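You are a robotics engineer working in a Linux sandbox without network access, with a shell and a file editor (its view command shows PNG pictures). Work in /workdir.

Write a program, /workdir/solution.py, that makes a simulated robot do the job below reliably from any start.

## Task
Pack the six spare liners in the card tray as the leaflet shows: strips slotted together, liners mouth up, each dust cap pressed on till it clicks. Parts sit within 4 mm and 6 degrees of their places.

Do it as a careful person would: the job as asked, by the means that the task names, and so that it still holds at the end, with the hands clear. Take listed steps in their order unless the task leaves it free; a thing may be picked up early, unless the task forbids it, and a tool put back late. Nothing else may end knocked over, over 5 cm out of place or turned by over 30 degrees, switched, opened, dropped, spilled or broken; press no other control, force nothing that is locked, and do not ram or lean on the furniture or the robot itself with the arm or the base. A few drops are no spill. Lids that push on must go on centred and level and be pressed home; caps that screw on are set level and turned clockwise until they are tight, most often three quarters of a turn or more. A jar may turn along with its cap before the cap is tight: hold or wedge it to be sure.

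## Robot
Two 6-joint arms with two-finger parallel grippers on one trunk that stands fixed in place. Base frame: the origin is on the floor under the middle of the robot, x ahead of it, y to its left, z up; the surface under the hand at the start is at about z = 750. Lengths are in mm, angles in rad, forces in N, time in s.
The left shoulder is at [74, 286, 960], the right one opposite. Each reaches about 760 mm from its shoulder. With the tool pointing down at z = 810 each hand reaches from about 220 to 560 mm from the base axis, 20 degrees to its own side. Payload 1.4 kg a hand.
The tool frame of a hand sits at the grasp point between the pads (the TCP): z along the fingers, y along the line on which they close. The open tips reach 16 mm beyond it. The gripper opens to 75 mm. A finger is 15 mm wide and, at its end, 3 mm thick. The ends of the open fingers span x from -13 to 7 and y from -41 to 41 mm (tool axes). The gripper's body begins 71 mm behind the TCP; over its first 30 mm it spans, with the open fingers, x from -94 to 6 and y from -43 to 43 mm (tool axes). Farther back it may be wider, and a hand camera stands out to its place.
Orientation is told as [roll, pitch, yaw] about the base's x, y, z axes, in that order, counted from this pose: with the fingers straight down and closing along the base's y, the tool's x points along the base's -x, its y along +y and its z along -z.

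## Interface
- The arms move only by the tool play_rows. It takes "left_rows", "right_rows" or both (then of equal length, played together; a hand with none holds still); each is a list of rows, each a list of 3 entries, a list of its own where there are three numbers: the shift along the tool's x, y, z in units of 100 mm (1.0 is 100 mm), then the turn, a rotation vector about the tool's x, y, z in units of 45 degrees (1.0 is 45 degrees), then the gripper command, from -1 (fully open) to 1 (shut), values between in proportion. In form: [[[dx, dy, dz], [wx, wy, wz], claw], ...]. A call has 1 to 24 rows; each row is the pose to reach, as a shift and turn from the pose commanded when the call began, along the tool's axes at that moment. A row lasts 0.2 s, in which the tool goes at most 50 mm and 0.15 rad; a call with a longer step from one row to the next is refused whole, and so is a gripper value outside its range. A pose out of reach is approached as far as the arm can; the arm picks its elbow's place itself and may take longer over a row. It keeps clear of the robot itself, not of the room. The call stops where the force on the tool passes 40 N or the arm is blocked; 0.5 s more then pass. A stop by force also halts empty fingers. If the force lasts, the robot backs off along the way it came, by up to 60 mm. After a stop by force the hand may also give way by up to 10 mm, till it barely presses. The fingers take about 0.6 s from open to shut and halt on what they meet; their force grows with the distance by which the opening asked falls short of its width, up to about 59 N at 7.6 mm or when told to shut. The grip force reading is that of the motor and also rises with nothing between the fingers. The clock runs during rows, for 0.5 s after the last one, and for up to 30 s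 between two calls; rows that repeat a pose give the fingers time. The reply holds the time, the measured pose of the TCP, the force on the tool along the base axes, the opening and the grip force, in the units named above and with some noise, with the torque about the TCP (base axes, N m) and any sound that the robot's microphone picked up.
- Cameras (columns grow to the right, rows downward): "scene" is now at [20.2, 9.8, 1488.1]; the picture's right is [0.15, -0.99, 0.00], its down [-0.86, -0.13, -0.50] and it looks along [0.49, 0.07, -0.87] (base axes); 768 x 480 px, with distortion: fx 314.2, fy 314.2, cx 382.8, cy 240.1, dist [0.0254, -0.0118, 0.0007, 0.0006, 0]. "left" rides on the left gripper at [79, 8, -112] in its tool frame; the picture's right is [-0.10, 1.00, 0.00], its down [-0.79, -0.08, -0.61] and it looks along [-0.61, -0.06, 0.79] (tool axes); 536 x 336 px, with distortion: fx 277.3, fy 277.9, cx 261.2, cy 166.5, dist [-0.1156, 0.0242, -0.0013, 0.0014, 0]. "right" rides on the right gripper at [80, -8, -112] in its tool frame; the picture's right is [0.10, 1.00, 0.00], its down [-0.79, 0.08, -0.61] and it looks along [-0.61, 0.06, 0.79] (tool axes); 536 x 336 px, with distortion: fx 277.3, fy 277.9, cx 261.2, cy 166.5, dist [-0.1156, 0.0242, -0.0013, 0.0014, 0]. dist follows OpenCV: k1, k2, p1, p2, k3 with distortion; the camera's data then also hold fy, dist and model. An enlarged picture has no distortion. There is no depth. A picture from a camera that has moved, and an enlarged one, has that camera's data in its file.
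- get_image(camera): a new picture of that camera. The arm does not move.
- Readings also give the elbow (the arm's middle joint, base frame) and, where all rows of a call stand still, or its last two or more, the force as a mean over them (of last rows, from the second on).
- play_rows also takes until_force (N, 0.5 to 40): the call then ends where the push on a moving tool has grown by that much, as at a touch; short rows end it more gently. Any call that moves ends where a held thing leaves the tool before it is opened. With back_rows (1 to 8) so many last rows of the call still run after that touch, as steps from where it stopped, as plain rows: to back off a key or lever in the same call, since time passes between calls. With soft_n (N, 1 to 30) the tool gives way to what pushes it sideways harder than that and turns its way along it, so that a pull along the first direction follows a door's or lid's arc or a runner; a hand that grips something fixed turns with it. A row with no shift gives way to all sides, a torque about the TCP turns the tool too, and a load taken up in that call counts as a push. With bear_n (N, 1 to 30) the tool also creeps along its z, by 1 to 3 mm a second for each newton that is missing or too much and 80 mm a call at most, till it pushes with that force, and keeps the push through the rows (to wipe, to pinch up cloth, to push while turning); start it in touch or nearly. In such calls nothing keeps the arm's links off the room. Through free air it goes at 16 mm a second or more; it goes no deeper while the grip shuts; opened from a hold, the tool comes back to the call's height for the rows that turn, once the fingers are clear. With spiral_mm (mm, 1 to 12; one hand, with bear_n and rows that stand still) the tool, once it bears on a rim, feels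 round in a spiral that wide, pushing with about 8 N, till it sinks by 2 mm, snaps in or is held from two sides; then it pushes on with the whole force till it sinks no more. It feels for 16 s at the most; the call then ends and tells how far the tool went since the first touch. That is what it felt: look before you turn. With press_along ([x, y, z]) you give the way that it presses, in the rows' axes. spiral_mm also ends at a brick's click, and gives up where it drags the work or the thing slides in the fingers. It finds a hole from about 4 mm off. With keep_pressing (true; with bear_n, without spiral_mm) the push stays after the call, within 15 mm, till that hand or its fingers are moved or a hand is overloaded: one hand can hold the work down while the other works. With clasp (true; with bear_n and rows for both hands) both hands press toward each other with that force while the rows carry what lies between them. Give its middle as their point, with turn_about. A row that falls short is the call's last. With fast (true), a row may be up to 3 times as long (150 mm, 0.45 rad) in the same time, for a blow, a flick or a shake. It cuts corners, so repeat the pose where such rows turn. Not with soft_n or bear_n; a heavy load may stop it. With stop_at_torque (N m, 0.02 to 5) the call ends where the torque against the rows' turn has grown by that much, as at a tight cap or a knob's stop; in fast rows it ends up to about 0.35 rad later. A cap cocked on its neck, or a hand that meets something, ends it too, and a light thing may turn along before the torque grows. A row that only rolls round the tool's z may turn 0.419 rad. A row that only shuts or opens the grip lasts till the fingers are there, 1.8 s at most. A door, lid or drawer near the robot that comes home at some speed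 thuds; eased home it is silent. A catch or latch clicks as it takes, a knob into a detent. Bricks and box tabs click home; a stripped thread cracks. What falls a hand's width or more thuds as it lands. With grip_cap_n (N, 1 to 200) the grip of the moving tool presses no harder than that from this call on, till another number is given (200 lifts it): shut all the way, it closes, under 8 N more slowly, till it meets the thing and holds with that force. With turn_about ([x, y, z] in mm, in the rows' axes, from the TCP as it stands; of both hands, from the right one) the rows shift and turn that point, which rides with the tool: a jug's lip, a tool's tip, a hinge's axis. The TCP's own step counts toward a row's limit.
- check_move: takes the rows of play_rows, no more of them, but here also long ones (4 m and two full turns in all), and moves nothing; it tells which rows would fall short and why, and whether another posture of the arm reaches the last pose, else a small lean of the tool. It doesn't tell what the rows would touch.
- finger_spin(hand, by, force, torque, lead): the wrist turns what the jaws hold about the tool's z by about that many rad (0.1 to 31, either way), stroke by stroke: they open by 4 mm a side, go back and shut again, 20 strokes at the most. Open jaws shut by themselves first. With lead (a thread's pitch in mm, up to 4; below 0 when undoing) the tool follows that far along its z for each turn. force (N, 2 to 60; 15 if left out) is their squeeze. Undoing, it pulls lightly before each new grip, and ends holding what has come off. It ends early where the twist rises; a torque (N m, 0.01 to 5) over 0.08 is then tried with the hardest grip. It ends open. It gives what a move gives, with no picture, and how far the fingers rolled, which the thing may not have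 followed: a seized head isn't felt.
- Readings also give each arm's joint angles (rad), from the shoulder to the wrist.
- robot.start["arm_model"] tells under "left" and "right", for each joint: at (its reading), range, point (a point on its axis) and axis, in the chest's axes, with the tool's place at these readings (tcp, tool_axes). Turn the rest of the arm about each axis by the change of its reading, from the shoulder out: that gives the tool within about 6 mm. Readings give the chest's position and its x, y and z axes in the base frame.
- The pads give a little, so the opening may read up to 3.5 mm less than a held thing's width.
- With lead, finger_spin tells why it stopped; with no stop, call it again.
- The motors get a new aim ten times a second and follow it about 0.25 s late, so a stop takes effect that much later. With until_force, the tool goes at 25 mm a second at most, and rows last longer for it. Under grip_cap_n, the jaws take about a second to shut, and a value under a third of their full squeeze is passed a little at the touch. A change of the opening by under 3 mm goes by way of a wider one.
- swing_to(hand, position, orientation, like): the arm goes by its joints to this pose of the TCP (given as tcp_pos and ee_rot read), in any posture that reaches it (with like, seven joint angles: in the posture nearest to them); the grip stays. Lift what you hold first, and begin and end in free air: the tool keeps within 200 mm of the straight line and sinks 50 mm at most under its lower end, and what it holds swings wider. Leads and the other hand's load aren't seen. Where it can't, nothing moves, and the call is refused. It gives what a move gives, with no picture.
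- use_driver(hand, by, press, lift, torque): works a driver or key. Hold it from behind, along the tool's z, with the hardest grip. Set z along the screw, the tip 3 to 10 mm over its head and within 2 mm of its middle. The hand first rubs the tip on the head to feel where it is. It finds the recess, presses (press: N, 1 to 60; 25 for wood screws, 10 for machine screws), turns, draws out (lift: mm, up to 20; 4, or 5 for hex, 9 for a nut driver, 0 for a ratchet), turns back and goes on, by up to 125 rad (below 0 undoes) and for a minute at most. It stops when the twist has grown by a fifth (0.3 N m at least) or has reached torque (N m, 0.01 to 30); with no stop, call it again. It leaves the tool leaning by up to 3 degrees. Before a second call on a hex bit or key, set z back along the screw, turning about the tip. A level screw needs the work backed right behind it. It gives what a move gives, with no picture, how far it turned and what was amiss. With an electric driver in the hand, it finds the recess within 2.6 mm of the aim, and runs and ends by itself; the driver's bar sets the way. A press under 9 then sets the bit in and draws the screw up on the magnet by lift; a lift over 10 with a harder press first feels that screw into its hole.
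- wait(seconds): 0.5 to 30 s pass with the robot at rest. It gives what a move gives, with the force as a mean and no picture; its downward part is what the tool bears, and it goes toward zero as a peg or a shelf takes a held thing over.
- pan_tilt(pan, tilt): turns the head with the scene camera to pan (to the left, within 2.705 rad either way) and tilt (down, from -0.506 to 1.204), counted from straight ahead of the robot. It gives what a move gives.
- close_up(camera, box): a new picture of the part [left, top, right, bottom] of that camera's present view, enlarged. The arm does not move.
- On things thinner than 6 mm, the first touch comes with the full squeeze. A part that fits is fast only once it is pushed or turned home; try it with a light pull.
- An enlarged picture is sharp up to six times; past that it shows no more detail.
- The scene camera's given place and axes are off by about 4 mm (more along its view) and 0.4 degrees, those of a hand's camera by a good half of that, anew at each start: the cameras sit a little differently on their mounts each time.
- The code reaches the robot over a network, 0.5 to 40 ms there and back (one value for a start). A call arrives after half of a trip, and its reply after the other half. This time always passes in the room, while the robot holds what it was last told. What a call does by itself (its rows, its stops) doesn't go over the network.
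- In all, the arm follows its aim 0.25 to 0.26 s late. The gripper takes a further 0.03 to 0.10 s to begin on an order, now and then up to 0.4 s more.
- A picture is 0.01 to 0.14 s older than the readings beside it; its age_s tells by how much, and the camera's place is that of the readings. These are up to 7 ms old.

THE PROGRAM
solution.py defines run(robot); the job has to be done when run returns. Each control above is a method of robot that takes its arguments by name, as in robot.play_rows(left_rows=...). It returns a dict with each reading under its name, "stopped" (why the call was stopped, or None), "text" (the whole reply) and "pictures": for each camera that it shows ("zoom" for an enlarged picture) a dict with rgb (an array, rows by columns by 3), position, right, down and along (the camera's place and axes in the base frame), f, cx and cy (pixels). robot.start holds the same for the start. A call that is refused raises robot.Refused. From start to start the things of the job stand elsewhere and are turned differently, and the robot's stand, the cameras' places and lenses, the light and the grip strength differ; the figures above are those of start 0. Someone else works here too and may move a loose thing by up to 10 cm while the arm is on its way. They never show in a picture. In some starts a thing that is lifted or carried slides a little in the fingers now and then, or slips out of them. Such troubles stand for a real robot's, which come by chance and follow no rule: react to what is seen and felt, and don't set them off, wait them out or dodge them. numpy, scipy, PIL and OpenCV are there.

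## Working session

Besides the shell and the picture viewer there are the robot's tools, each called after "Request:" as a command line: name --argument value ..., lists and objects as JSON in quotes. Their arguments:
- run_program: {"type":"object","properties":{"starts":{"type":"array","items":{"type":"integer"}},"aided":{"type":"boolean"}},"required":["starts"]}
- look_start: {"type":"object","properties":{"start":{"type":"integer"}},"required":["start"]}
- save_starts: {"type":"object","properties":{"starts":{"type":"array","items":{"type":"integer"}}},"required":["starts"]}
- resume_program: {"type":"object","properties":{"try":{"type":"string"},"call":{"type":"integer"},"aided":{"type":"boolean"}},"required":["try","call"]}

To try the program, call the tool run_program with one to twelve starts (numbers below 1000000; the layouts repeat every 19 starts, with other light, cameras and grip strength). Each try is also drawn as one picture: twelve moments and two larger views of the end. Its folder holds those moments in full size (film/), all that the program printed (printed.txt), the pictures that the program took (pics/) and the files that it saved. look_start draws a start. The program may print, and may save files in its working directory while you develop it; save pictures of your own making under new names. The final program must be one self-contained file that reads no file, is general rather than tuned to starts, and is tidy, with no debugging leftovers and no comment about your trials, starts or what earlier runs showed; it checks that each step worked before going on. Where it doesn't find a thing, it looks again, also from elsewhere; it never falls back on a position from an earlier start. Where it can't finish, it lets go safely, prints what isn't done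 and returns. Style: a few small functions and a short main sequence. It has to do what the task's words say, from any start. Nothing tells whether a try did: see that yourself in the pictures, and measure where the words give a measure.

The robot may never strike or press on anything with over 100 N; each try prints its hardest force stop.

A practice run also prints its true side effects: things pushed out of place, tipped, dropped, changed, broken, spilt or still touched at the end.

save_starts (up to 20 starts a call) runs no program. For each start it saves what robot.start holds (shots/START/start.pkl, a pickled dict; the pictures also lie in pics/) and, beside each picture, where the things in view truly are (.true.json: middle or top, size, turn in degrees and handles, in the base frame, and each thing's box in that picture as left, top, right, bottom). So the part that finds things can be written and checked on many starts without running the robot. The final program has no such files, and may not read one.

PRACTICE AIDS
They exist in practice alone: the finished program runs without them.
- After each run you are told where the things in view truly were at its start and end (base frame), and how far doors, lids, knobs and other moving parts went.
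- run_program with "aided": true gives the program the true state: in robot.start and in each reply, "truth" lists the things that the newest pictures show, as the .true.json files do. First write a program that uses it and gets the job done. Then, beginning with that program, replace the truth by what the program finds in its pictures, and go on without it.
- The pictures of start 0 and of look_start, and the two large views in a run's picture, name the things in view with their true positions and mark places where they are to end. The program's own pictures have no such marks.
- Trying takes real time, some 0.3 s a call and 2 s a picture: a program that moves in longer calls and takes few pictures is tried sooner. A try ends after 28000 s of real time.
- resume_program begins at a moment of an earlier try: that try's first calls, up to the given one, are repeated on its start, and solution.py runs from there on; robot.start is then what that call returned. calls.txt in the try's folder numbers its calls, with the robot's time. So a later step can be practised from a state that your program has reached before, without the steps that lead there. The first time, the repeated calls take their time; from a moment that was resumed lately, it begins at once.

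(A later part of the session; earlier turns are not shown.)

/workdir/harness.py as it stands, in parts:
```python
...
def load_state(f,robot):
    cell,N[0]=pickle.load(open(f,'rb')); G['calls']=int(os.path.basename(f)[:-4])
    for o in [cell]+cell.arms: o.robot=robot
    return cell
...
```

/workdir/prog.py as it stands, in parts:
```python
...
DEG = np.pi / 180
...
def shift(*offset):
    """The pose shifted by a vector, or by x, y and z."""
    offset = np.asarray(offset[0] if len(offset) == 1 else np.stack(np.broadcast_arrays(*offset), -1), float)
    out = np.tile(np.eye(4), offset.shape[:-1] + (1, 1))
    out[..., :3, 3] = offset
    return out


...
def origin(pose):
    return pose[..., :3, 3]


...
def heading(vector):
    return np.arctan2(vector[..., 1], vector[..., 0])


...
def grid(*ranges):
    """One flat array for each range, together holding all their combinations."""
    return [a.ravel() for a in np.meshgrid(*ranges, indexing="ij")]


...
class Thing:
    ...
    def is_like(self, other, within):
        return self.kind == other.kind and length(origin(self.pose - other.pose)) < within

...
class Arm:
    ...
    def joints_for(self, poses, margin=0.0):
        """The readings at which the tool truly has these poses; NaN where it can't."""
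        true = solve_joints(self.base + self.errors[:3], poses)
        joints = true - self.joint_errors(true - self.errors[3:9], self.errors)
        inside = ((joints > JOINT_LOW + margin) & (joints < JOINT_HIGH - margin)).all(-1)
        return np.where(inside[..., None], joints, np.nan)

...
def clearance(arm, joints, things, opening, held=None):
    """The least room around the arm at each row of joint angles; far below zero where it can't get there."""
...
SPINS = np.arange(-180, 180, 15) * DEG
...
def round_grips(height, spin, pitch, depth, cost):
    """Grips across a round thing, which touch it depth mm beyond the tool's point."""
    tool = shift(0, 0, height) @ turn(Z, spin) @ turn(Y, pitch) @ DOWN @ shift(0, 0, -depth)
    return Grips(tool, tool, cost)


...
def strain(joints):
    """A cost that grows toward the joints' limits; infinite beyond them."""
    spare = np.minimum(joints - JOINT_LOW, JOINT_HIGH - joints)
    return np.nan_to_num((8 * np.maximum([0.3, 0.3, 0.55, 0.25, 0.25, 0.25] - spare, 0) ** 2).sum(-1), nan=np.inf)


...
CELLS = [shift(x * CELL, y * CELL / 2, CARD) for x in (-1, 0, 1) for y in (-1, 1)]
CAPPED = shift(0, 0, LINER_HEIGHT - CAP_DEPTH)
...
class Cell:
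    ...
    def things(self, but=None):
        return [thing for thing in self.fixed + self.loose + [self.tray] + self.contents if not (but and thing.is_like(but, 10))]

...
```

```bash
cd /workdir && cat src/e_arm.py && cat harness.py && cat ed.py && cat lg sm
```

```text
# ---------------------------------------------------------------- an arm

OPEN = 75.0
FRICTION = np.array([0.2, 0.7, 0.45, 0.35, 0.35, 0.38]) * DEG     # how far each joint trails its command
STIFFNESS = np.array([80, 80, 80, 10, 10, 10]) * 1e3             # N mm per rad
# What sets the true hand apart from its reading: the base's shift, the joints' offsets,
# their sag under weight and the camera's shift and turn on its mount.
USUAL_ERRORS = np.r_[np.zeros(9), np.full(6, 0.3 * DEG), np.zeros(6)]
ERROR_SIGMAS = np.r_[7, 7, 3, np.full(6, 1.8 * DEG), np.full(6, 0.3 * DEG), np.full(3, 2.0), np.full(3, 0.25 * DEG)]
MODEL_NOISE = spread(0.7, 0.7, 0.7, 0.2, 0.2, 0.2)
# The corners of what a hand's camera sees of its own hand.
FINGER = np.vstack([np.transpose(grid(*spans)) for spans in
                    (((-9, 9), (-2, 6), 18), ((-37, 9), (-2, 11), -15), ((-90, 9), (-2, 34), -71))])
PALM = np.transpose(grid((-95, 9), (-48, 48), (-62, -110)))


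def hand_spheres(opening):
    """The fingers, gripper and camera as spheres (x, y, z, radius) in the tool's frame."""
    spheres = [(x, y, -84, 19) for x in (-78, -44, -10) for y in (-28, 0, 28)]
    spheres += [(-44, 0, z, 33) for z in (-112, -140, -166)] + [(10, 0, -126, 22), (45, 0, -126, 22), (84, 0, -124, 24)]
    for z in (14, 6, -3, -14, -26, -40, -56):
        radius = np.interp(z, (-63, -15, 15), (12.5, 3.5, 1.5))
        back = np.interp(z, (-58, -38, 15), (-94, -55, -6))
        for x in np.linspace(back + radius, 6 - radius, int((6 - back) / (2 * radius + 6)) + 1):
            spheres += [(x, side * (opening / 2 + radius), z, radius) for side in (-1, 1)]
    return np.array(spheres)


def row_count(poses, stride):
    """How many rows lie between the first of these poses and each of them, at a stride in mm."""
    steps = inverse(poses[:-1]) @ poses[1:]
    turned = Rotation.from_matrix(steps[:, :3, :3]).magnitude()
    return np.r_[0, np.cumsum(np.maximum(length(origin(steps)), 330 * turned) / stride + 1e-9)]


class Arm:
    """Moves one arm along joint paths, making up for friction and for the error of its readings."""

    def __init__(self, robot, side):
        self.robot, self.side = robot, side
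        outward = 1 if side == "left" else -1
        self.base = np.array([60, 300 * outward, 960.0])
        self.parked = np.array([1.45 * outward, -0.25, -0.1, 1.2, 0, 0])
        self.aside = np.array([0.3 * outward, 0.1, -0.1, 1.1, 0, 0])
        self.read(robot.start)
        self.lead, self.burden = np.zeros((2, 6))     # command minus reading: against friction, and against the load's weight
        self.push = np.zeros(3)                       # a force that the tool is to exert as it moves
        self.opening, self.held, self.clicked = OPEN, None, False
        picture = robot.start["pictures"][side]
        self.mount = inverse(joint_frames(self.base, self.joints)[-1]) @ camera_pose(picture)
        self.mount[:3, 3] = 79.5, 7.8 * outward, -112
        self.lens = View(picture, np.eye(4))
        self.errors, self.error_covariance, self.sightings = USUAL_ERRORS, np.diag(ERROR_SIGMAS ** 2), []

    def read(self, reply):
        value = lambda name: reply[f"{self.side}_{name}"]
        roll, pitch, yaw = value("ee_rot")
        self.joints = solve_joints(self.base, shift(value("tcp_pos")) @ turn(Z, yaw) @ turn(Y, pitch) @ turn(X, roll) @ DOWN)
        self.width, self.force = value("gripper_width"), np.array(value("force"))

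    # ---- where the hand truly is

    def joint_errors(self, joints, errors):
        frames = joint_frames(self.base, np.nan_to_num(joints))
        weights = [(2, origin(frames[2])), (3, origin(frames[3])), (6, carry(frames[6], (-30, 0, -110)))]
        levers = [sum(at - origin(frames[i]) for last, at in weights if i < last) for i in range(6)]
        torques = [(np.cross(Z, levers[i]) * (frames[i][..., :3, :3] @ JOINT_AXES[i])).sum(-1) / 100 for i in range(6)]
        return errors[..., 3:9] + errors[..., 9:15] * np.stack(torques, -1)

    def frames(self, joints, errors=None):
        errors = self.errors if errors is None else errors
        return joint_frames(self.base + errors[..., :3], joints + self.joint_errors(joints, errors))

    def camera(self, joints, errors):
        return self.frames(joints, errors)[-1] @ self.mount @ nudge(errors[..., 15:])

    @property
    def pose(self):
        return self.frames(self.joints)[-1]

    @property
    def load(self):
        """What it holds, where it now is."""
        return Thing(self.held.kind, self.pose @ self.held.pose)

    def joints_for(self, poses, margin=0.0):
        """The readings at which the tool truly has these poses; NaN where it can't."""
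        true = solve_joints(self.base + self.errors[:3], poses)
        joints = true - self.joint_errors(true - self.errors[3:9], self.errors)
        inside = ((joints > JOINT_LOW + margin) & (joints < JOINT_HIGH - margin)).all(-1)
        return np.where(inside[..., None], joints, np.nan)

    def camera_slopes(self, joints, frame):
        """How the errors shift and turn a frame that rides with the camera."""
        cameras = self.camera(joints, self.errors + np.vstack([0 * ERROR_SIGMAS, np.diag(ERROR_SIGMAS) * 1e-3]))
        return as_step(inverse(frame) @ cameras[1:] @ inverse(cameras[0]) @ frame).T / (ERROR_SIGMAS * 1e-3)

    def doubt(self, view, frame):
        """The covariance with which a frame may seem displaced in a view of this hand's camera."""
        slopes = self.camera_slopes(view.joints, frame)
        return slopes @ self.error_covariance @ slopes.T + transfer(MODEL_NOISE, inverse(frame) @ view.pose)

    def learn(self, view, fit, true_pose):
        """Fits the errors anew, with one more sighting of a thing whose pose is known."""
        noise = np.linalg.inv(fit.information + np.eye(6) * 1e-4) + transfer(MODEL_NOISE, inverse(fit.pose) @ view.pose)
        self.sightings.append((view.joints, inverse(view.pose) @ fit.pose, true_pose, np.linalg.inv(noise)))
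        for _ in range(4):
            information = np.diag(ERROR_SIGMAS ** -2.0)
            pull = information @ (USUAL_ERRORS - self.errors)
            for joints, seen, true, weight in self.sightings:
                seeming = self.camera(joints, self.errors) @ seen
                slopes, miss = self.camera_slopes(joints, seeming), as_step(inverse(seeming) @ true)
                information, pull = information + slopes.T @ weight @ slopes, pull + slopes.T @ weight @ miss
            self.error_covariance = np.linalg.inv(information)
            self.errors = self.errors + self.error_covariance @ pull

    def look(self, points=None):
        """A view from the hand's camera, enlarged around the points if there are any."""
        seen = None if points is None else carry(inverse(self.camera(self.joints, self.errors)), points)
        picture = self.robot.close_up(camera=self.side, box=self.lens.box_around(seen))["pictures"]["zoom"]
        view = View(picture, self.camera(self.joints, self.errors))
        view.joints, view.tool = self.joints, self.pose
        finger = FINGER + Y * self.width / 2
        for corners in (finger, finger * [1, -1, 1], PALM):
            cv2.fillConvexPoly(view.blind, cv2.convexHull(view.project(carry(view.tool, corners)).astype(np.int32)), 1)
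        return view

    # ---- moving

    def play(self, commands, **options):
        """Plays rows that end at these commanded joint angles."""
        first = np.array([self.joints + self.lead, commands[0]])
        commands = np.vstack([np.linspace(*first, int(row_count(joint_frames(self.base, first)[-1], 44)[-1]) + 2)[1:-1], commands])
        for part in np.array_split(commands, (len(commands) + 23) // 24):
            self.send(part, options)

    def send(self, commands, options):
        joints = np.vstack([self.joints + self.lead, commands])
        weight = LINER_WEIGHT if self.held and self.held.kind == "liner" else 0
        burdens = (self.push + weight * Z) @ self.slopes(0 * Z, joints) / STIFFNESS
        burdens[0] = self.burden
        poses = joint_frames(self.base, joints + burdens)[-1]
        steps = as_step(inverse(poses[0]) @ poses[1:])
        rows = [[(step[:3] / 100).tolist(), (step[3:] / (45 * DEG)).tolist(), 1 - 2 * self.opening / OPEN] for step in steps]
        reply = self.robot.play_rows(**{f"{self.side}_rows": rows}, **options)
        self.read(reply)
        self.clicked |= any(sound in reply["text"].partition("heard:")[2] for sound in ("snap", "click"))
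        self.lead, self.burden = commands[-1] - self.joints, burdens[-1]
        if reply["stopped"] or "out of reach" in reply["text"]:
            self.lead, self.burden = np.zeros((2, 6))
            raise Trouble(f"the {self.side} arm {reply['stopped'] or 'fell short of its aim'}")

    def drive(self, stops, touching):
        """Plays a row for each of these joint angles, with the command as far ahead as friction holds the joint back."""
        leads = [np.clip(self.lead, -FRICTION, FRICTION)]
        for move in np.diff(np.vstack([self.joints, stops]), axis=0):
            leads.append(np.clip(leads[-1] + 1.5 * move, -FRICTION, FRICTION))
        for commands in np.array_split(stops + leads[1:], (len(stops) + 23) // 24):
            self.play(commands)
        if not touching:
            self.lead = np.where(np.abs(leads[-1]) < FRICTION, np.clip(self.lead, -FRICTION, FRICTION), leads[-1])

    def follow(self, path, stride=36.0, touching=False):
        """Goes through joint angles, easing in and out."""
        path = np.vstack([self.joints, path])
        path = np.vstack([np.linspace(a, b, 2 + int(np.abs(b - a).max() / 0.02)) for a, b in zip(path, path[1:])])
        along = row_count(joint_frames(self.base, path)[-1], stride)
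        ramp = np.arange(1, int(along[-1] + min(along[-1], 2)) + 3)
        pace = np.cumsum(np.minimum(np.minimum(ramp, ramp[::-1]), 3))
        self.drive(np.stack([np.interp(pace / pace[-1] * along[-1], along, column) for column in path.T], -1), touching)

    def reach(self, poses):
        joints = self.joints_for(poses)
        if np.isnan(joints).any():
            raise Trouble(f"a pose is out of the {self.side} arm's reach")
        return joints

    def line_to(self, pose, stride=20.0, touching=False):
        self.follow(self.reach(between(self.pose, pose, np.linspace(0.25, 1, 4))), stride, touching)

    def settle(self, pose, tolerance=1.5, tries=5):
        """Corrects what friction left over, in free air."""
        for _ in range(tries):
            miss = as_step(inverse(pose) @ self.pose)
            if length(miss[:3]) < tolerance and length(miss[3:]) < tolerance / 120:
                return
            self.follow([0.3 * self.joints + 0.7 * self.reach(pose)])

    def slopes(self, point, joints=None):
        """How a point that rides with the tool moves with each joint."""
        frames = joint_frames(self.base, self.joints if joints is None else joints)
        return np.stack([np.cross(frame[..., :3, :3] @ axis, carry(frames[-1], point) - origin(frame))
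                         for frame, axis in zip(frames, JOINT_AXES)], -1)

    def rub(self, point, pivot, stroke, sink):
        """Rubs a point of what it holds to and fro with the light joints, while the shoulder leans on it by sink mm."""
        slopes = self.slopes(point)
        task = np.vstack([slopes, 0.25 * self.slopes(pivot), np.diag([30, 900, 900, 30, 30, 20])])
        move = np.linalg.lstsq(task, np.r_[stroke, np.zeros(9)], rcond=None)[0]
        lead = np.array([0, FRICTION[1] - sink / slopes[2, 1], 0.5 * FRICTION[2], 0, 0, 0])
        rows = np.arange(1, 25)[:, None]
        easing, shares = np.minimum(rows / 3, 1), np.interp(rows, (1, 6, 16, 23, 24), (0, 1, -1, 0.3, 0))
        self.play(self.joints + self.lead + easing * (lead - self.lead) + shares * move)

    def press(self, point, force):
        """Bends the soft joints by just so much that a point riding with the tool presses down with this force."""
        lead = self.slopes(point).T @ (-force * Z) / STIFFNESS
        self.play(self.joints + np.linspace(self.lead, lead + np.clip(lead, -FRICTION, FRICTION), 6)[1:])

    @contextlib.contextmanager
    def pushing(self, force):
        self.push = force
        try:
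            yield
        finally:
            self.push = np.zeros(3)

    def grip(self, opening, force=200):
        self.opening = float(opening)
        self.play(np.tile(self.joints + self.lead, (4, 1)), grip_cap_n=force)
"""dev helpers used inside runs"""
import sys,os,pickle,time,traceback; sys.path.insert(0,'/workdir')
import prog; from prog import *
from dev import draw
np.set_printoptions(precision=1,suppress=True,linewidth=190)
def log(*a):
    with open('log.txt','a') as f: print(*a,file=f)
def st(p):
    s=as_step(p); return np.r_[s[:3],s[3:]/DEG].round(2).tolist()
KIND={'brown card tray':'tray','long card strip':'long strip','short card strip':'short strip','spare glass liner':'liner','yellow dust cap':'cap'}
def truth_things(T):
    return [Thing(KIND[t['name']],shift(t['centre'][0],t['centre'][1],t['foot_top_z'][0])@turn(Z,t['yaw']*DEG)) for t in T if t['name'] in KIND]
N=[0]; G=dict(calls=0,time=0,truth=[],cell=None,robot=None)
def keep(name,view,things=(),others=(),**k):
    N[0]+=1; os.makedirs('k',exist_ok=True); f=f'k/{N[0]:03d}_{name}'
    im=view.rgb[...,::-1].copy(); im[cv2.morphologyEx(view.blind,cv2.MORPH_GRADIENT,np.ones((2,2),np.uint8))>0]=(255,255,0)
    for t in things: draw(im,view,t,others=[o for o in others if o is not t])
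    cv2.imwrite(f+'.jpg',im,[1,90])
    pickle.dump(dict(pic=dict(png=cv2.imencode('.png',view.rgb)[1],f=view.focal[0],cx=view.centre[0],cy=view.centre[1]),pose=view.pose,blind=np.packbits(view.blind),tool=getattr(view,'tool',None),joints=getattr(view,'joints',None),things=things,others=others,truth=G['truth'],**k),open(f+'.pkl','wb'))
    return f
def fmt(x):
    if isinstance(x,np.ndarray): return str((x.round(1)+0.).tolist()).replace(',','')
    if isinstance(x,(float,np.floating)): return f'{x:.2f}'
    return str(x)
MID={'tray':27,'long strip':33,'short strip':33,'liner':62.5,'cap':7.5}
def versus(kind,pose):
    T=[t for t in G['truth'] if KIND.get(t['name'])==kind]
    if not T: return ''
    p=carry(pose,MID[kind]*Z); t=min(T,key=lambda t:length(t['centre']-p)); return f"err{fmt(p-t['centre'])} tilt {tilt(pose)/DEG:.0f}/{t['tilt']}"
def note(tag,*a):
    if tag=='stock':
        v,c=a; n=keep(tag,v,[t for t in c.things() if t.kind in OUTLINES]); log(f'  [{n[2:]}] missing',[c.missing(k) for k in SEATS])
    elif tag=='study':
        for v in a[0]: n=keep(tag,v,[Thing('liner',a[1])])
        log(f'  [{n[2:]}]',fmt(a[2]),versus('liner',a[1]))
    elif tag=='final':
        v,t,C,c=a; n=keep(tag,v,[Thing('tray',t.pose)]+[Thing('cap',f.pose) for f in C],cell_things=c.things(but=c.tray)); S=np.where(origin(np.array(CELLS))<0,-1,1)
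        show=lambda O:' '.join('(%4.1f %4.1f)'%tuple(o[:2]) for o in O*S)
        log(f'FINAL [{n[2:5]}] seen',show(origin(inverse(t.pose)@[f.pose for f in C]-SEATS['cap'])),fmt(t.support),fmt(min(f.support for f in C)))
        T=truth_things(G['truth'])
        if T:
            P=nearest_turn([x for x in T if x.kind=='tray'][0].pose,t.pose); L=carry(inverse(P),np.array([origin(x.pose) for x in T if x.kind=='cap']))
            log('FINAL       true',show(np.array([L[length(L-origin(q)).argmin()]-origin(q) for q in SEATS['cap']])))
    elif tag in('up','fixture'): pass
    elif tag=='PLAN':
        p=a[0]; p=p._replace(place=np.eye(4)) if p.place is None else p; log('PLAN',f"#{G['calls']} t{G['time']:.0f}",*((p.arm.side,p.thing.kind,fmt(p.cost),fmt(origin(p.thing.pose).round()),f'tilt{tilt(p.thing.pose)/DEG:.0f}','->',fmt(origin(p.place).round()),'pitch',fmt(np.arccos(-.9999*np.array([(p.thing.pose@p.closing)[2,2],(p.place@(p.closing if p.holding is None else p.holding))[2,2]]))/DEG)) if p.arm else ()))
    elif tag=='DONE': log('DONE',a[1],versus(a[1],a[0].contents[-1].pose)); save_state(a[0])
    elif tag=='SETBACK': log('SETBACK',f"#{G['calls']} t{G['time']:.0f}",a[0],'@',' '.join(f.name for f in traceback.extract_tb(a[0].__traceback__)[2:]))
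    elif a and isinstance(a[0],View):
        v,f,t=a[:3]; o=a[3] if len(a)>3 else ()
        n=keep(tag.replace(' ','_'),v,[Thing(t.kind,f.pose)],o,prior=t.pose)
        log(f'  [{n[2:]}]',fmt(np.array(st(inverse(t.pose)@f.pose))),f'{f.support:.2f} {f.count}',versus(t.kind,f.pose))
    else: log(tag,*map(fmt,a))
prog.note=note
def save_state(cell):
    robot=cell.robot; os.makedirs('s',exist_ok=True)
    for o in [cell]+cell.arms: o.robot=None
    pickle.dump((cell,N[0]),open(f"s/{G['calls']}.pkl",'wb'))
    for o in [cell]+cell.arms: o.robot=robot
    log('STATE',G['calls'],G['time'])
def load_state(f,robot):
    cell,N[0]=pickle.load(open(f,'rb')); G['calls']=int(os.path.basename(f)[:-4])
    for o in [cell]+cell.arms: o.robot=robot
    return cell
class Spy:
    """Counts calls and keeps the newest truth and any unusual reply text."""
    def __init__(s,robot): s.r=robot; s.start=robot.start; s.Refused=robot.Refused
    def __getattr__(s,name):
        def call(**k):
            G['calls']+=1; r=getattr(s.r,name)(**k); G['time']=r.get('time',G['time'])
            if r.get('truth') and r.get('pictures'): G['truth']=r['truth']
            if name=='play_rows':
                side='left' if 'left_rows' in k else 'right'
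                with open('plays.pkl','ab') as f: pickle.dump(dict(n=G['calls'],side=side,t=r['time'],p=r[side+'_tcp_pos'],F=r[side+'_force'],w=r[side+'_gripper_width'],stopped=r['stopped'],text=extra(r)),f)
                if extra(r): log('   !',G['calls'],extra(r))
            return r
        return call
def extra(r):
    return ' | '.join(l for l in r['text'].split('\n') if l and not any(l.startswith(k) for k in ('stops so far','time:','left_','right_','chest ','head pan','left joints','right joints')))[:300]
def whole(robot):
    try: prog.run(Spy(robot))
    except Exception: log(traceback.format_exc())
    log('END',G['calls'],G['time'],round(time.process_time()))
import glob,subprocess
def sub(old,new,count=1):
    hits=[f for f in sorted(glob.glob('/workdir/src/*.py')) if old in open(f).read()]
    n=sum(open(f).read().count(old) for f in hits)
    assert n==count,(n,old)
    for f in hits: s=open(f).read(); open(f,'w').write(s.replace(old,new))
def define(head,new):
    """replaces the function or method that begins with head"""
    hits=[f for f in sorted(glob.glob('/workdir/src/*.py')) if head in open(f).read()]; assert len(hits)==1,(hits,head)
    L=open(hits[0]).read().split('\n'); I=[i for i,l in enumerate(L) if l.strip().startswith(head)]; assert len(I)==1,head; i=I[0]; ind=len(L[i])-len(L[i].lstrip()); j=i+1
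    while j<len(L) and (not L[j].strip() or len(L[j])-len(L[j].lstrip())>ind): j+=1
    k=j
    while not L[k-1].strip(): k-=1
    L[i:k if new else j]=new.strip('\n').split('\n') if new else []; open(hits[0],'w').write('\n'.join(L).rstrip('\n')+'\n')
def build(): subprocess.run('python3 build.py && python3 -c "import harness"',shell=True,check=True,cwd='/workdir')
#!/bin/bash
sed -e 's/tilt0 ->/->/' -e 's/\.0\b//g' -e 's/np.float64//g' | cut -c1-${1:-125}
#!/bin/bash
grep -E 'PLAN|REGRIP|SETBACK|END|Error|   ! [0-9]* [^h]|thud|crack' runs/$1/log.txt | sed -e 's/PLAN //' -e 's/ t[0-9]* / /' -e 's/ 7[0-9][0-9]\.0\]/]/g' -e 's/pitch //' | ./lg ${2:-120} | head -60
```

```bash
cd /workdir && sed -n 1,130p src/b_things.py && cat plan_test.py | head -40
```

```text
# ---------------------------------------------------------------- the things and their shapes

LINER_HEIGHT, LINER_WEIGHT = 125.0, 2.3
CAP_HEIGHT, CAP_RADIUS, CAP_DEPTH = 15.0, 19.8, 8.5
STRIP_HEIGHT, TRAY_HEIGHT, CARD, CELL = 66.0, 54.0, 3.0, 65.0
PLATE, RING_PITCH = 6.0, 82.0
STRIP_LENGTH = {"long strip": 200.0, "short strip": 135.0}

# Round things as (height, radius) pairs, the others as boxes of (low corner, high corner).
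PROFILES = {
    "liner": np.array([(0, 15), (0.6, 18), (2, 21), (3.7, 23.4), (6, 25.5), (9.5, 27.4), (15, 28.5), (78, 28.5),
                       (84, 27.9), (90, 26.5), (98, 23.5), (108, 19), (116, 16), (120, 15.7), (125, 16.5)]),
    "cap": np.array([(0, 20), (15, 19.3)]),
}
BOXES = {
    "tray": [((-104, -71.5, 0), (-96, 71.5, 54)), ((96, -71.5, 0), (104, 71.5, 54)),
             ((-104, -71.5, 0), (104, -63.5, 54)), ((-104, 63.5, 0), (104, 71.5, 54)), ((-96, -63.5, 0), (96, 63.5, 3))],
    "long strip": [((-100, -1.5, 0), (100, 1.5, 66))],
    "short strip": [((-67.5, -1.5, 0), (67.5, 1.5, 66))],
    "holder": [((-62, -79, 0), (62, 79, 6)), ((-45, -53, 0), (45, 53, 24))],
    "rack": [((-128, -85, 0), (128, 85, 6)), ((-116, -75, 0), (116, 75, 32))],
    "leaflet": [((0, -210, 0), (40, 210, 300))],
    "clutter": [((-600, -300, 0), (600, 0, 260))],
    "trunk": [((-200, -130, 0), (110, 130, 900))],
    "deck": [((-200, -400, 0), (130, 400, 130))],
}


class Thing:
    def __init__(self, kind, pose):
        self.kind, self.pose = kind, pose

    def is_like(self, other, within):
        return self.kind == other.kind and length(origin(self.pose - other.pose)) < within

    def distance(self, points):
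        """How far points are from its surface; below zero inside."""
        local = carry(inverse(self.pose), points)
        if self.kind in PROFILES:
            heights, radii = PROFILES[self.kind].T
            sideways = np.hypot(local[..., 0], local[..., 1]) - np.interp(local[..., 2], heights, radii)
            gaps = [np.stack([sideways, np.abs(local[..., 2] - heights[-1] / 2) - heights[-1] / 2], -1)]
        else:
            gaps = [np.maximum(low - local, local - high) for low, high in np.array(BOXES[self.kind])]
        return np.min([length(np.maximum(gap, 0)) + np.minimum(gap.max(-1), 0) for gap in gaps], 0)

    def spheres(self):
        """Its rough shape as spheres (x, y, z, radius)."""
        if self.kind in STRIP_LENGTH:
            x, z = grid(np.linspace(-0.5, 0.5, 9) * STRIP_LENGTH[self.kind], [2, STRIP_HEIGHT])
            shape = np.c_[x, 0 * x, z, 0 * x + 2]
        elif self.kind == "tray":
            rim = [(x, y) for x, y in zip(*grid(np.linspace(-100, 100, 13), np.linspace(-67.5, 67.5, 9))) if abs(x) > 99 or abs(y) > 67]
            shape = np.array([(x, y, z, 4) for x, y in rim for z in (5, 30, 50)])
        elif self.kind == "liner":
            shape = np.array([(0, 0, 26, 28.5), (0, 0, 53, 28.5), (0, 0, 80, 28.5), (0, 0, 112, 18)])
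        else:
            shape = np.array([(x, y, 7.5, 9) for x, y in ((11, 0), (-11, 0), (0, 11), (0, -11))])
        return np.c_[carry(self.pose, shape[:, :3]), shape[:, 3]]

    def hull(self, margin):
        """Points whose convex hull holds it."""
        if self.kind in PROFILES:
            heights, radii = PROFILES[self.kind].T
            heights = heights + np.interp(heights, heights[[0, -1]], (-margin, margin))
            parts = [circle(radius + margin, height, 0, 16)[:, :3] for height, radius in zip(heights, radii)]
        else:
            parts = [np.stack(grid(*zip(low - margin, high + margin)), -1) for low, high in np.array(BOXES[self.kind])]
        return carry(self.pose, np.vstack(parts))

    def hides(self, eye, points, margin):
        """Which points it covers as seen from the eye, when grown by the margin."""
        eye, points = carry(inverse(self.pose), eye), carry(inverse(self.pose), points)
        rays = eye - points + 1e-9
        if self.kind in PROFILES:
            heights, radii = PROFILES[self.kind].T
            levels = np.linspace(0, heights[-1], 26)[:, None]
            share = (levels - points[:, 2]) / rays[:, 2]
            off_axis = length(points[:, :2] + share[..., None] * rays[:, :2])
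            return ((share > 0) & (share < 1) & (off_axis < np.interp(levels, heights, radii) + margin)).any(0)
        corners = np.array(BOXES[self.kind]) + [[-margin], [margin]]
        share = (corners[:, :, None] - points) / rays
        return (np.maximum(share.min(1).max(-1), 0) < np.minimum(share.max(1).min(-1), 1)).any(0)


# An outline is a row for each sample of an edge: its point, its direction, and the way to
# its brighter side (zero where either side may be the brighter).

def straight(start, end, bright=(0, 0, 0), step=4.0, trim=2.5):
    start, end = np.asarray(start, float), np.asarray(end, float)
    size, along = length(end - start), unit(end - start)
    points = start + np.linspace(trim, size - trim, max(2, int(size / step)))[:, None] * along
    return np.hstack([points, np.tile(np.r_[along, bright], (len(points), 1))])


def circle(radius, height, bright_outside, count=48, centre=(0, 0, 0)):
    out = carry(turn(Z, np.arange(count) * 2 * np.pi / count), X)
    return np.hstack([out * radius + Z * height + centre, np.cross(Z, out), out * bright_outside])


def moved_outline(pose, edges):
    return np.hstack([carry(pose, edges[:, :3]), edges[:, 3:6] @ pose[:3, :3].T, edges[:, 6:] @ pose[:3, :3].T])


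def tray_outline(eye):
    edges, top = [], Z * TRAY_HEIGHT
    for out, along, inner, half, grooves in ((X, Y, 96, 63.5, [0]), (Y, X, 63.5, 96, [-CELL / 2, CELL / 2])):
        for side in (out, -out):
            wall, face = side * inner, side * (inner + 8)
            if eye @ side < inner + 8:
                rim = face - side * 0.3 + Z * (TRAY_HEIGHT - 0.3)
                edges.append(straight(rim - along * (half + 6), rim + along * (half + 6), -side))
            else:
                edges.append(straight(face - along * (half + 6) + Z / 2, face + along * (half + 6) + Z / 2, Z))
            stops = [-half, *grooves, half]
            inside_seen = eye @ side < inner - 10
            for a, b in zip(stops, stops[1:]):
                edges.append(straight(wall + along * a + top, wall + along * b + top, side * inside_seen, trim=4))
            for at, way in itertools.product(grooves if inside_seen else [], (along, -along)):
                foot = wall + along * at + way * 1.9
                edges.append(straight(foot + Z * 6, foot + top, way))
    return np.vstack(edges)


def strip_outline(kind, eye):
    half, top = STRIP_LENGTH[kind] / 2, Z * STRIP_HEIGHT
    near = Y * np.sign(eye[1]) * CARD / 2
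    spans = [(-half, -37), (-28, 28), (37, half)] if kind == "long strip" else [(-half, half)]
"""runs the whole job's planning offline: motions are replaced by their intended effects"""
from dev import *
from harness import truth_things
from multiprocessing import Pool
import os,types,traceback
KN=dict(zip([0,1,2,3,4,5,6,7,8,9,10,11,12,14,15,17,18],pickle.load(open('v/known.pkl','rb'))))
BEAR={(2,375):-173,(5,630):4,(7,624):-48,(10,550):-75,(10,432):-91,(11,638):2,(12,700):0,(15,301):180,(17,504):88,(18,357):172}
def make(s):
    cell=Cell(types.SimpleNamespace(start=pickle.load(open(f'shots/{s}/start.pkl','rb'))))
    T=[t for t in layout(s) if truth_things([t])]; things=truth_things(T)
    for t,th in zip(T,things):
        if t['tilt']>8: th.pose=resting(*t['centre'][:2],BEAR[s,t['centre'][0]]*DEG,t['tilt']*DEG)
    cell.tray=[t for t in things if t.kind=='tray'][0]; cell.loose=[t for t in things if t is not cell.tray]; cell.tray_home=cell.tray.pose
    S=sorted([t for t in things if 'strip' in t.kind],key=lambda t:-t.pose[0,3]); cell.holder=Thing('holder',S[1].pose@shift(0,0,-6)); cell.fixed+=[cell.holder]
    for k in KN.get(s,[0,0])[2:4]: k.pose[2,3]=BENCH; cell.fixed.append(k)
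    for a in cell.arms: a.joints=a.parked.copy()
    cell.head=types.SimpleNamespace(eye=np.array([15,10,1492.])); cell.bench=pickle.load(open('v/bench.pkl','rb'))[s]
    return cell
def pit(T): return round(np.arccos(-.99999*T[2,2])/DEG)
O=[]
def xy(p): return '%.0f,%.0f'%tuple(origin(p)[:2])
def go(cell,arm,pose):
    o=cell.arms[arm is cell.arms[0]]
    if np.abs(o.joints-o.parked).max()>.15: plan_route(o,o.parked,cell.things()); o.joints=o.parked
    q=arm.reach(pose); plan_route(arm,q,cell.things()); arm.joints=q
def f_pick(cell,p):
    w=HANDLING[p.thing.kind]; O.append(f'{p.arm.side[0]}{p.cost:.1f}/{pit(p.holding)}'+(f's{abs(np.arcsin(p.closing[2,1]))/DEG:.0f},{abs(np.arcsin(p.closing[0,1]))/DEG:.0f}a{p.closing[0,3]:.0f}q{p.arm.joints_for(p.thing.pose@p.closing)[2]:.1f}' if 'strip' in p.thing.kind else '')+('f' if tilt(p.thing.pose)>.2 else ''))
    p.arm.width=OPEN; go(cell,p.arm,p.thing.pose@p.closing@shift(0,0,-w.back))
    cell.loose.remove(p.thing); p.arm.held=Thing(p.thing.kind,inverse(p.holding)); p.arm.width=w.width; p.arm.joints=p.arm.reach(shift(0,0,w.lift)@p.thing.pose@p.closing)
def f_down(cell,arm,place):
    O[-1]+=f'>{arm.held.kind[0]}{"L" if tilt(place)>1 else ""}{xy(place)}'; T=place@inverse(arm.held.pose); go(cell,arm,shift(0,0,40)@T); cell.loose.append(Thing(arm.held.kind,place)); arm.joints=arm.reach(T); f_let(arm,75,HANDLING[arm.held.kind].back)
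def f_let(arm,o,back): arm.held=None; arm.width=o; arm.joints=arm.reach(arm.pose@shift(0,0,-back))
def f_put(cell,arm,seat):
    T=cell.tray.pose@seat@inverse(arm.held.pose); go(cell,arm,shift(0,0,HANDLING[arm.held.kind].drop)@T); arm.joints=arm.reach(T)
def f_move(cell,p):
    if p.arm: O.append(f'{p.thing.kind.upper()}{p.arm.side[0]}{p.cost:.1f}[{xy(p.place-p.thing.pose)}]'); p.thing.pose=p.place
prog.pick_up,prog.set_down,prog.let_go,prog.drag_tray,prog.slide_cap,prog.note=f_pick,f_down,f_let,f_move,f_move,lambda *a:a[0]=='REGRIP' and O.append(f'REGRIP{a[1][:2].round()}{a[2]:.1f}{a[3].round()}')
Cell.study=lambda *a:0
def f_travel(cell,arm,q): go(cell,arm,arm.frames(q)[-1])
def f_line(arm,pose,*a,**k): arm.joints=arm.reach(between(arm.pose,pose,np.linspace(.25,1,4)))[-1]
```

```bash
cd /workdir && cat > t.py <<'E'
from harness import *
import glob
for run in ['041_start5','041_start9','041_start18','041_start6']:
    f=max(glob.glob(f'runs/{run}/s/*.pkl'),key=lambda f:int(os.path.basename(f)[:-4]))
    cell=load_state(f,None); print(run,f,origin(cell.tray.pose),heading(cell.tray.pose[:3,0])/DEG)
    for seat in CELLS:
        pose=cell.tray.pose@seat
        liner, cap = Thing("liner", pose), Thing("cap", pose @ CAPPED)
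        others = [thing for thing in cell.things(but=liner) if not thing.is_like(cap, 10)]
        out=[]
        for h,op in ((80,75),(80,66),(85,66),(88,64),(92,62)):
            best=(-99,)
            for arm in cell.arms:
                spin, pitch = grid(SPINS, np.arange(-55, 1, 5) * DEG)
                g=round_grips(h,spin,pitch,6,0*spin)
                j=arm.joints_for(np.array([pose@g.closing,pose@g.closing@shift(0,0,-70)]),0.06)
                ok=strain(j).max(0)<1.5
                if ok.any():
                    c=clearance(arm,j[:,ok],others,op).min(0); i=c.argmax()
                    best=max(best,(round(c[i],1),arm.side[0],round(spin[ok][i]/DEG),round(pitch[ok][i]/DEG)))
            out.append(best)
        print(origin(seat)[:2],*[tuple(map(lambda v:v if isinstance(v,str) else float(v),o)) for o in out])
E
python3 t.py | head -40
```

```text
041_start5 runs/041_start5/s/671.pkl [457.5  74.6 750. ] 78.19127902845712
[-65.  -32.5] (3.9, 'l', -135.0, -10.0) (5.5, 'l', -135.0, -15.0) (9.6, 'l', -135.0, -10.0) (12.7, 'l', -135.0, -10.0) (14.0, 'l', -135.0, -10.0)
[-65.   32.5] (4.3, 'l', 135.0, 0.0) (6.1, 'r', -45.0, -35.0) (9.9, 'l', 135.0, 0.0) (12.9, 'l', 135.0, 0.0) (14.8, 'l', 135.0, -5.0)
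[  0.  -32.5] (-2.5, 'r', -45.0, -25.0) (-0.5, 'l', -15.0, 0.0) (1.0, 'l', -135.0, -25.0) (1.5, 'r', -45.0, -25.0) (2.9, 'r', 0.0, -45.0)
[ 0.  32.5] (-2.5, 'r', -45.0, -25.0) (-0.4, 'l', -180.0, -45.0) (1.0, 'l', -135.0, -25.0) (1.7, 'r', -30.0, -35.0) (4.8, 'r', -30.0, -35.0)
[ 65.  -32.5] (4.4, 'l', -45.0, 0.0) (5.4, 'l', -45.0, -15.0) (9.7, 'l', -45.0, -5.0) (12.8, 'l', -45.0, -5.0) (14.7, 'l', -45.0, -5.0)
[65.  32.5] (4.1, 'l', -135.0, -55.0) (6.0, 'l', -135.0, -35.0) (9.1, 'l', -135.0, -35.0) (9.9, 'l', -135.0, -55.0) (11.3, 'l', -135.0, -55.0)
041_start9 runs/041_start9/s/545.pkl [376.9 129.7 750. ] 89.73295429587006
[-65.  -32.5] (4.4, 'l', -135.0, 0.0) (5.5, 'l', -135.0, -15.0) (9.9, 'l', -135.0, 0.0) (13.0, 'l', -135.0, 0.0) (14.7, 'l', -135.0, -5.0)
[-65.   32.5] (4.4, 'l', 135.0, 0.0) (6.1, 'r', -45.0, -35.0) (9.9, 'l', 135.0, 0.0) (13.0, 'l', 135.0, 0.0) (14.8, 'l', 135.0, -5.0)
[  0.  -32.5] (-2.6, 'r', -45.0, -25.0) (-0.5, 'l', -15.0, 0.0) (1.0, 'r', -45.0, -25.0) (1.8, 'l', 150.0, -35.0) (4.9, 'l', 150.0, -35.0)
[ 0.  32.5] (-2.6, 'r', -45.0, -25.0) (-0.5, 'r', 0.0, -45.0) (1.0, 'r', -45.0, -25.0) (1.7, 'l', -30.0, -35.0) (4.9, 'l', -30.0, -35.0)
[ 65.  -32.5] (4.4, 'l', -45.0, 0.0) (5.5, 'l', -45.0, -15.0) (9.9, 'l', -45.0, 0.0) (13.0, 'l', -45.0, 0.0) (14.7, 'l', -45.0, -5.0)
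[65.  32.5] (4.2, 'l', -135.0, -55.0) (6.1, 'l', -135.0, -35.0) (9.0, 'l', -135.0, -35.0) (9.8, 'l', -135.0, -55.0) (11.4, 'l', -135.0, -55.0)
041_start18 runs/041_start18/s/583.pkl [514.4  75.2 750. ] 40.30768835101358
[-65.  -32.5] (4.1, 'r', 45.0, -55.0) (6.0, 'r', 45.0, -35.0) (9.0, 'r', 45.0, -35.0) (9.8, 'r', 45.0, -55.0) (11.3, 'r', 45.0, -55.0)
[-65.   32.5] (4.0, 'l', -45.0, -55.0) (6.0, 'r', -45.0, -35.0) (9.1, 'l', -45.0, -35.0) (9.9, 'l', -45.0, -55.0) (11.4, 'l', -45.0, -55.0)
[  0.  -32.5] (-2.7, 'l', -45.0, -25.0) (-0.6, 'r', 0.0, -45.0) (1.0, 'l', -45.0, -25.0) (1.7, 'r', 30.0, -35.0) (4.8, 'r', 30.0, -35.0)
[ 0.  32.5] (-2.6, 'l', -135.0, -25.0) (-0.4, 'l', 0.0, -45.0) (1.0, 'l', -45.0, -25.0) (1.7, 'r', -30.0, -35.0) (4.8, 'r', -30.0, -35.0)
[ 65.  -32.5] (-2.6, 'l', -45.0, -25.0) (-0.7, 'l', -90.0, -45.0) (1.1, 'l', -45.0, -25.0) (1.7, 'l', -120.0, -35.0) (4.9, 'l', -120.0, -35.0)
[65.  32.5] (3.9, 'l', -135.0, -35.0) (6.0, 'l', -135.0, -35.0) (8.9, 'l', -135.0, -35.0) (9.6, 'l', -135.0, -35.0) (5.4, 'l', -120.0, -55.0)
041_start6 runs/041_start6/s/502.pkl [389.9  40.8 750. ] 25.04281369291578
[-65.  -32.5] (4.3, 'l', -135.0, 0.0) (6.1, 'r', 45.0, -35.0) (9.8, 'l', -135.0, 0.0) (12.6, 'l', -135.0, -5.0) (13.9, 'l', -135.0, -10.0)
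[-65.   32.5] (4.1, 'l', -45.0, -30.0) (5.5, 'r', 135.0, -15.0) (8.9, 'r', 135.0, -15.0) (9.2, 'r', 135.0, -15.0) (7.7, 'l', -45.0, -30.0)
[  0.  -32.5] (-2.6, 'r', -45.0, -25.0) (-0.4, 'l', -165.0, 0.0) (1.0, 'r', 45.0, -25.0) (1.6, 'r', 30.0, -35.0) (4.8, 'r', 30.0, -35.0)
[ 0.  32.5] (-2.5, 'r', -45.0, -25.0) (-0.2, 'l', 0.0, -45.0) (1.0, 'r', 45.0, -25.0) (1.8, 'l', 0.0, -25.0) (4.7, 'l', -150.0, -35.0)
[ 65.  -32.5] (3.8, 'l', -45.0, -10.0) (5.3, 'l', -45.0, -15.0) (9.5, 'l', -45.0, -10.0) (12.6, 'l', -45.0, -10.0) (13.9, 'l', -45.0, -10.0)
[65.  32.5] (4.2, 'l', 45.0, 0.0) (5.8, 'l', -135.0, -35.0) (9.8, 'l', 45.0, 0.0) (12.8, 'l', 45.0, 0.0) (14.7, 'l', 45.0, -5.0)
```

```bash
cd /workdir; ls runs | tail -22; grep -l "pop" runs/*/log.txt | head; ls bak
```

```text
035_start61
036_start11
036_start12
036_start2
036_start4
037_start2
038_start12
039_start4
040_start4
040_start8
041_start15
041_start17
041_start18
041_start5
041_start6
041_start9
042_start9
043_start9
044_start18
045_start9
046_start5
047_start5
runs/046_start5/log.txt
src_030
src_031
src_033
src_036
src_041
```

```bash
cd /workdir && for r in 043_start9 044_start18 045_start9 046_start5; do echo == $r; cat runs/$r/log.txt | ./lg 140 | head -34; done
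```

```text
== 043_start9
(0, '/workdir/runs/041_start9/s/545.pkl')
FINAL [092] seen ( 2.5  1) (-3.4  2) ( 0.5 -2.7) ( 0.1  2.2) ( 0.6 -2.5) ( 2.6  0.6) 0.71 0.89
FINAL       true ( 2  0.5) (-4  2.5) ( 1 -2.5) ( 0  2.5) ( 1 -2.5) ( 3  0.5)
PLAN #548 t1126 left cap 0.00 [342 68 870] -> [0 0 0] pitch [10 10]
  [093_see] [-0.5 -0.1 1.6 -0.1 0.1 0] 0.93 63 err[6.2 -1.2 1.6] tilt 0/0
gripped 39.20 [0.5 -0.1 0.9]
creep [-3.9 2.5] [-0.6 0 1.5]
creep [-3.8 2.3] [0.2 -0.4 1.4]
creep [-3.5 2.4] [0.4 0 1.1]
creep [-2.6 1.8] [-1.8 0.6 1.6]
creep [-2.8 1.6] [-0.6 -0.1 2.1]
creep [-1.5 0.8] [0 -0.6 -0.6]
creep [-1.7 1.4] [-0.1 0 2.4]
FINAL [094] seen ( 2.5  1) (-2.6  1.7) ( 0.5 -2.7) ( 0  2.2) ( 0.6 -2.4) ( 2.6  0.6) 0.72 0.88
FINAL       true ( 2  0.5) (-3  1.5) ( 1 -3.5) ( 0  2.5) ( 1 -2.5) ( 3  0.5)
PLAN #569 t1161 left cap 0.00 [342 68 870] -> [0 0 0] pitch [10 10]
  [095_see] [-2.3 0.2 1.2 0.1 0.1 0] 0.90 61 err[5.3 -2.8 1.2] tilt 0/0
gripped 39.80 [0.3 -1 2.6]
creep [-3.1 4] [0.3 1.1 1.5]
creep [-2.6 3.6] [-0.2 0.4 -0.4]
creep [-2.2 3] [-0.3 0 0.2]
creep [-1.6 2.1] [-1.3 1.4 0]
creep [-2.1 2] [-0.3 -0.3 -0.1]
creep [-1.7 1.6] [0.1 -0.4 0.9]
creep [-1.5 1.5] [0 1.2 -0.2]
FINAL [096] seen ( 2.5  1) (-2.9  2) ( 0.5 -2.7) ( 0  2.2) ( 0.6 -2.5) ( 2.6  0.6) 0.74 0.88
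FINAL       true ( 2  0.5) (-4  2.5) ( 1 -3.5) ( 1  2.5) ( 1 -2.5) ( 3  0.5)
PLAN #591 t1201 left cap 0.00 [342 68 870] -> [0 0 0] pitch [10 10]
  [097_see] [-0.3 0.3 1.4 -0.2 0.1 0] 0.96 65 err[5.8 -1.5 1.4] tilt 0/0
gripped 39.20 [1.1 -0.1 2.5]
creep [-3.9 3.3] [-1.6 1.4 0.9]
creep [-3.8 2.8] [-1.1 1.6 1.1]
creep [-3.7 2.4] [-0.5 0.2 0.8]
creep [-2.6 2.4] [0.6 0.5 1]
== 044_start18
(0, '/workdir/runs/041_start18/s/583.pkl')
FINAL [094] seen ( 2.7  0.9) ( 2.1 -0) (-1.2  0.8) ( 0.7  2) (-2.5 -2.7) (-2.6 -0.3) 0.94 0.81
FINAL       true ( 3.1  0.4) ( 3.1 -0.1) (-1.4  0.3) (-0.3  3) (-2.9 -3.9) (-3.3  0.6)
PLAN #586 t1206 left cap 0.38 [581 93 870] -> [0 0 0] pitch [30 30]
  [095_see] [-1 2.9 0.3 -0.2 0 0] 0.88 59 err[-0.4 -0.5 0.3] tilt 0/0
gripped 38.80 [0.2 0.9 2.3]
creep [-5.1 -0.6] [1.6 -1.2 2]
creep [-4.8 -0.5] [-1.9 -0.1 0.7]
creep [-4.1 -0.7] [-4.6 2.2 -0.1]
creep [-3.8 -0.3] [-0.3 0.7 1.9]
creep [-2.9 0.1] [-1.5 1.2 0.9]
creep [-2.8 0.3] [3.9 -2.3 1.7]
creep [-0.7 -0.2] [-0.3 -0.1 0.3]
FINAL [096] seen ( 2.6  0.9) ( 2.1 -0) (-1.1  0.8) ( 0.8  2) (-1.4 -1.3) (-2.5 -0.3) 0.94 0.82
FINAL       true ( 3.1  0.4) ( 3.1 -0.1) (-1.4  0.3) (-0.3  3) (-1.3 -2.6) (-3.3  0.6)
== 045_start9
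(0, '/workdir/runs/041_start9/s/545.pkl')
FINAL [092] seen ( 2.5  1) (-3.4  2) ( 0.5 -2.7) ( 0.1  2.2) ( 0.6 -2.5) ( 2.6  0.6) 0.71 0.89
FINAL       true ( 2  0.5) (-4  2.5) ( 1 -2.5) ( 0  2.5) ( 1 -2.5) ( 3  0.5)
PLAN #548 t1126 left cap 0.00 [342 68 870] -> [0 0 0] pitch [10 10]
  [093_see] [-1 0.2 1.8 -0.2 0.1 0] 0.93 63 err[5.9 -1.6 1.8] tilt 0/0
gripped 39.20 [1.6 0 1.3]
creep [-5.4 4.1] [-0.5 0.2 1.4]
creep [-4.9 3.7] [0.1 0.7 2.8]
creep [-4.5 3.3] [0.6 -0.3 0.9]
creep [-4.1 2.1] [1.9 -1.5 0.4]
creep [-2 1.2] [-0.7 1 -0.7]
creep [-0.4 0] [0.3 0.3 0.2]
FINAL [094] seen ( 2.6  1.1) (-0.5 -0.5) ( 0.5 -2.6) ( 0  2.1) ( 0.6 -2.4) ( 2.6  0.6) 0.73 0.89
FINAL       true ( 2  0.5) (-1 -0.5) ( 1 -3.5) ( 0  2.5) ( 1 -2.5) ( 3  0.5)
== 046_start5
(0, '/workdir/runs/041_start5/s/671.pkl')
FINAL [119] seen ( 2.9 -2.4) (-0.6 -0.4) (-0.8 -1.7) (-0.2  2.2) ( 2.5 -2.7) ( 1.6  2.9) 0.94 0.83
FINAL       true ( 2.6 -3.1) (-1.6  0) (-1.1 -1.7) ( 0.4  2.2) ( 2.1 -1.7) ( 1.7  1.9)
PLAN #674 t1391 right cap 0.06 [473 2 870] -> [0 0 0] pitch [20 20]
  [120_see] [0.1 -0.1 1 -0.2 0 0] 0.76 52 err[2.2 1.1 1] tilt 0/0
gripped 38.90 [-0.7 0.8 0.1]
creep [-5.7 -4.2] [-3.7 -3.1 -0.3]
creep [-6.3 -3.1] [4.2 3.1 2.1]
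creep [-3.8 -2.4] [1.1 0.8 0.7]
creep [-3.5 -2.1] [2.3 1.4 1.1]
creep [-2.9 -1.2] [4.5 1.9 1.1]
creep [0.4 0.3] [0.6 0.3 1.1]
PLAN #692 t1421 left cap 0.00 [500 135 870] -> [0 0 0] pitch [10 10]
  [121_see] [-1.2 -0.3 1 -0.1 0.1 0] 0.93 63 err[2.5 0.4 1] tilt 0/0
gripped 38.90 [-0.3 -0.4 1.1]
creep [-3.2 5.9] [0.2 0.3 2.1]
creep [-2.8 3.6] [1.6 -0.9 0.6]
creep [-2.2 3.6] [0 -0.6 0.5]
creep [-1.8 2.4] [-1.9 0.4 1.3]
creep [-1.9 2.3] [5.1 -3.4 1.9]
creep [-1.9 0.9] [5.6 -3.5 2.8]
creep [1.8 -4.4] [1.9 -1.1 -0.2]
PLAN #712 t1456 left cap 0.00 [436 147 870] -> [0 0 0] pitch [10 10]
  [122_see] [-0.2 0.8 1.9 -0.2 0.1 0] 0.94 63 err[2.6 2 1.9] tilt 0/0
gripped 38.60 [-0.1 -0.2 0.2]
creep [-3.3 7] [-0.6 0.4 0]
creep [-2.1 4.6] [-5.7 2.7 0.6]
creep [-1.6 2.8] [-2.3 0.3 0.2]
creep [0.7 -0.7] [-1 1.2 -0.1]
FINAL [123] seen (-2.1 -1.1) (-0.6 -0.4) (-0.8 -1.7) (-0.2  2.2) (-2.9  2.5) (-1.6 -0.9) 0.98 0.66
FINAL       true (-2.7 -2) (-1.6  0) (-0.2 -1.9) ( 0.4  2.2) (-3.2  2.4) (-0.9 -0.7)
PLAN #730 t1484 left cap 0.01 [504 128 870] -> [0 0 0] pitch [15 15]
  [124_see] [-0.5 0.4 1.3 -0.1 0.1 0] 0.93 62 err[2.9 0.9 1.3] tilt 0/0
gripped 39.40 [1.6 -0.4 3.5]
```

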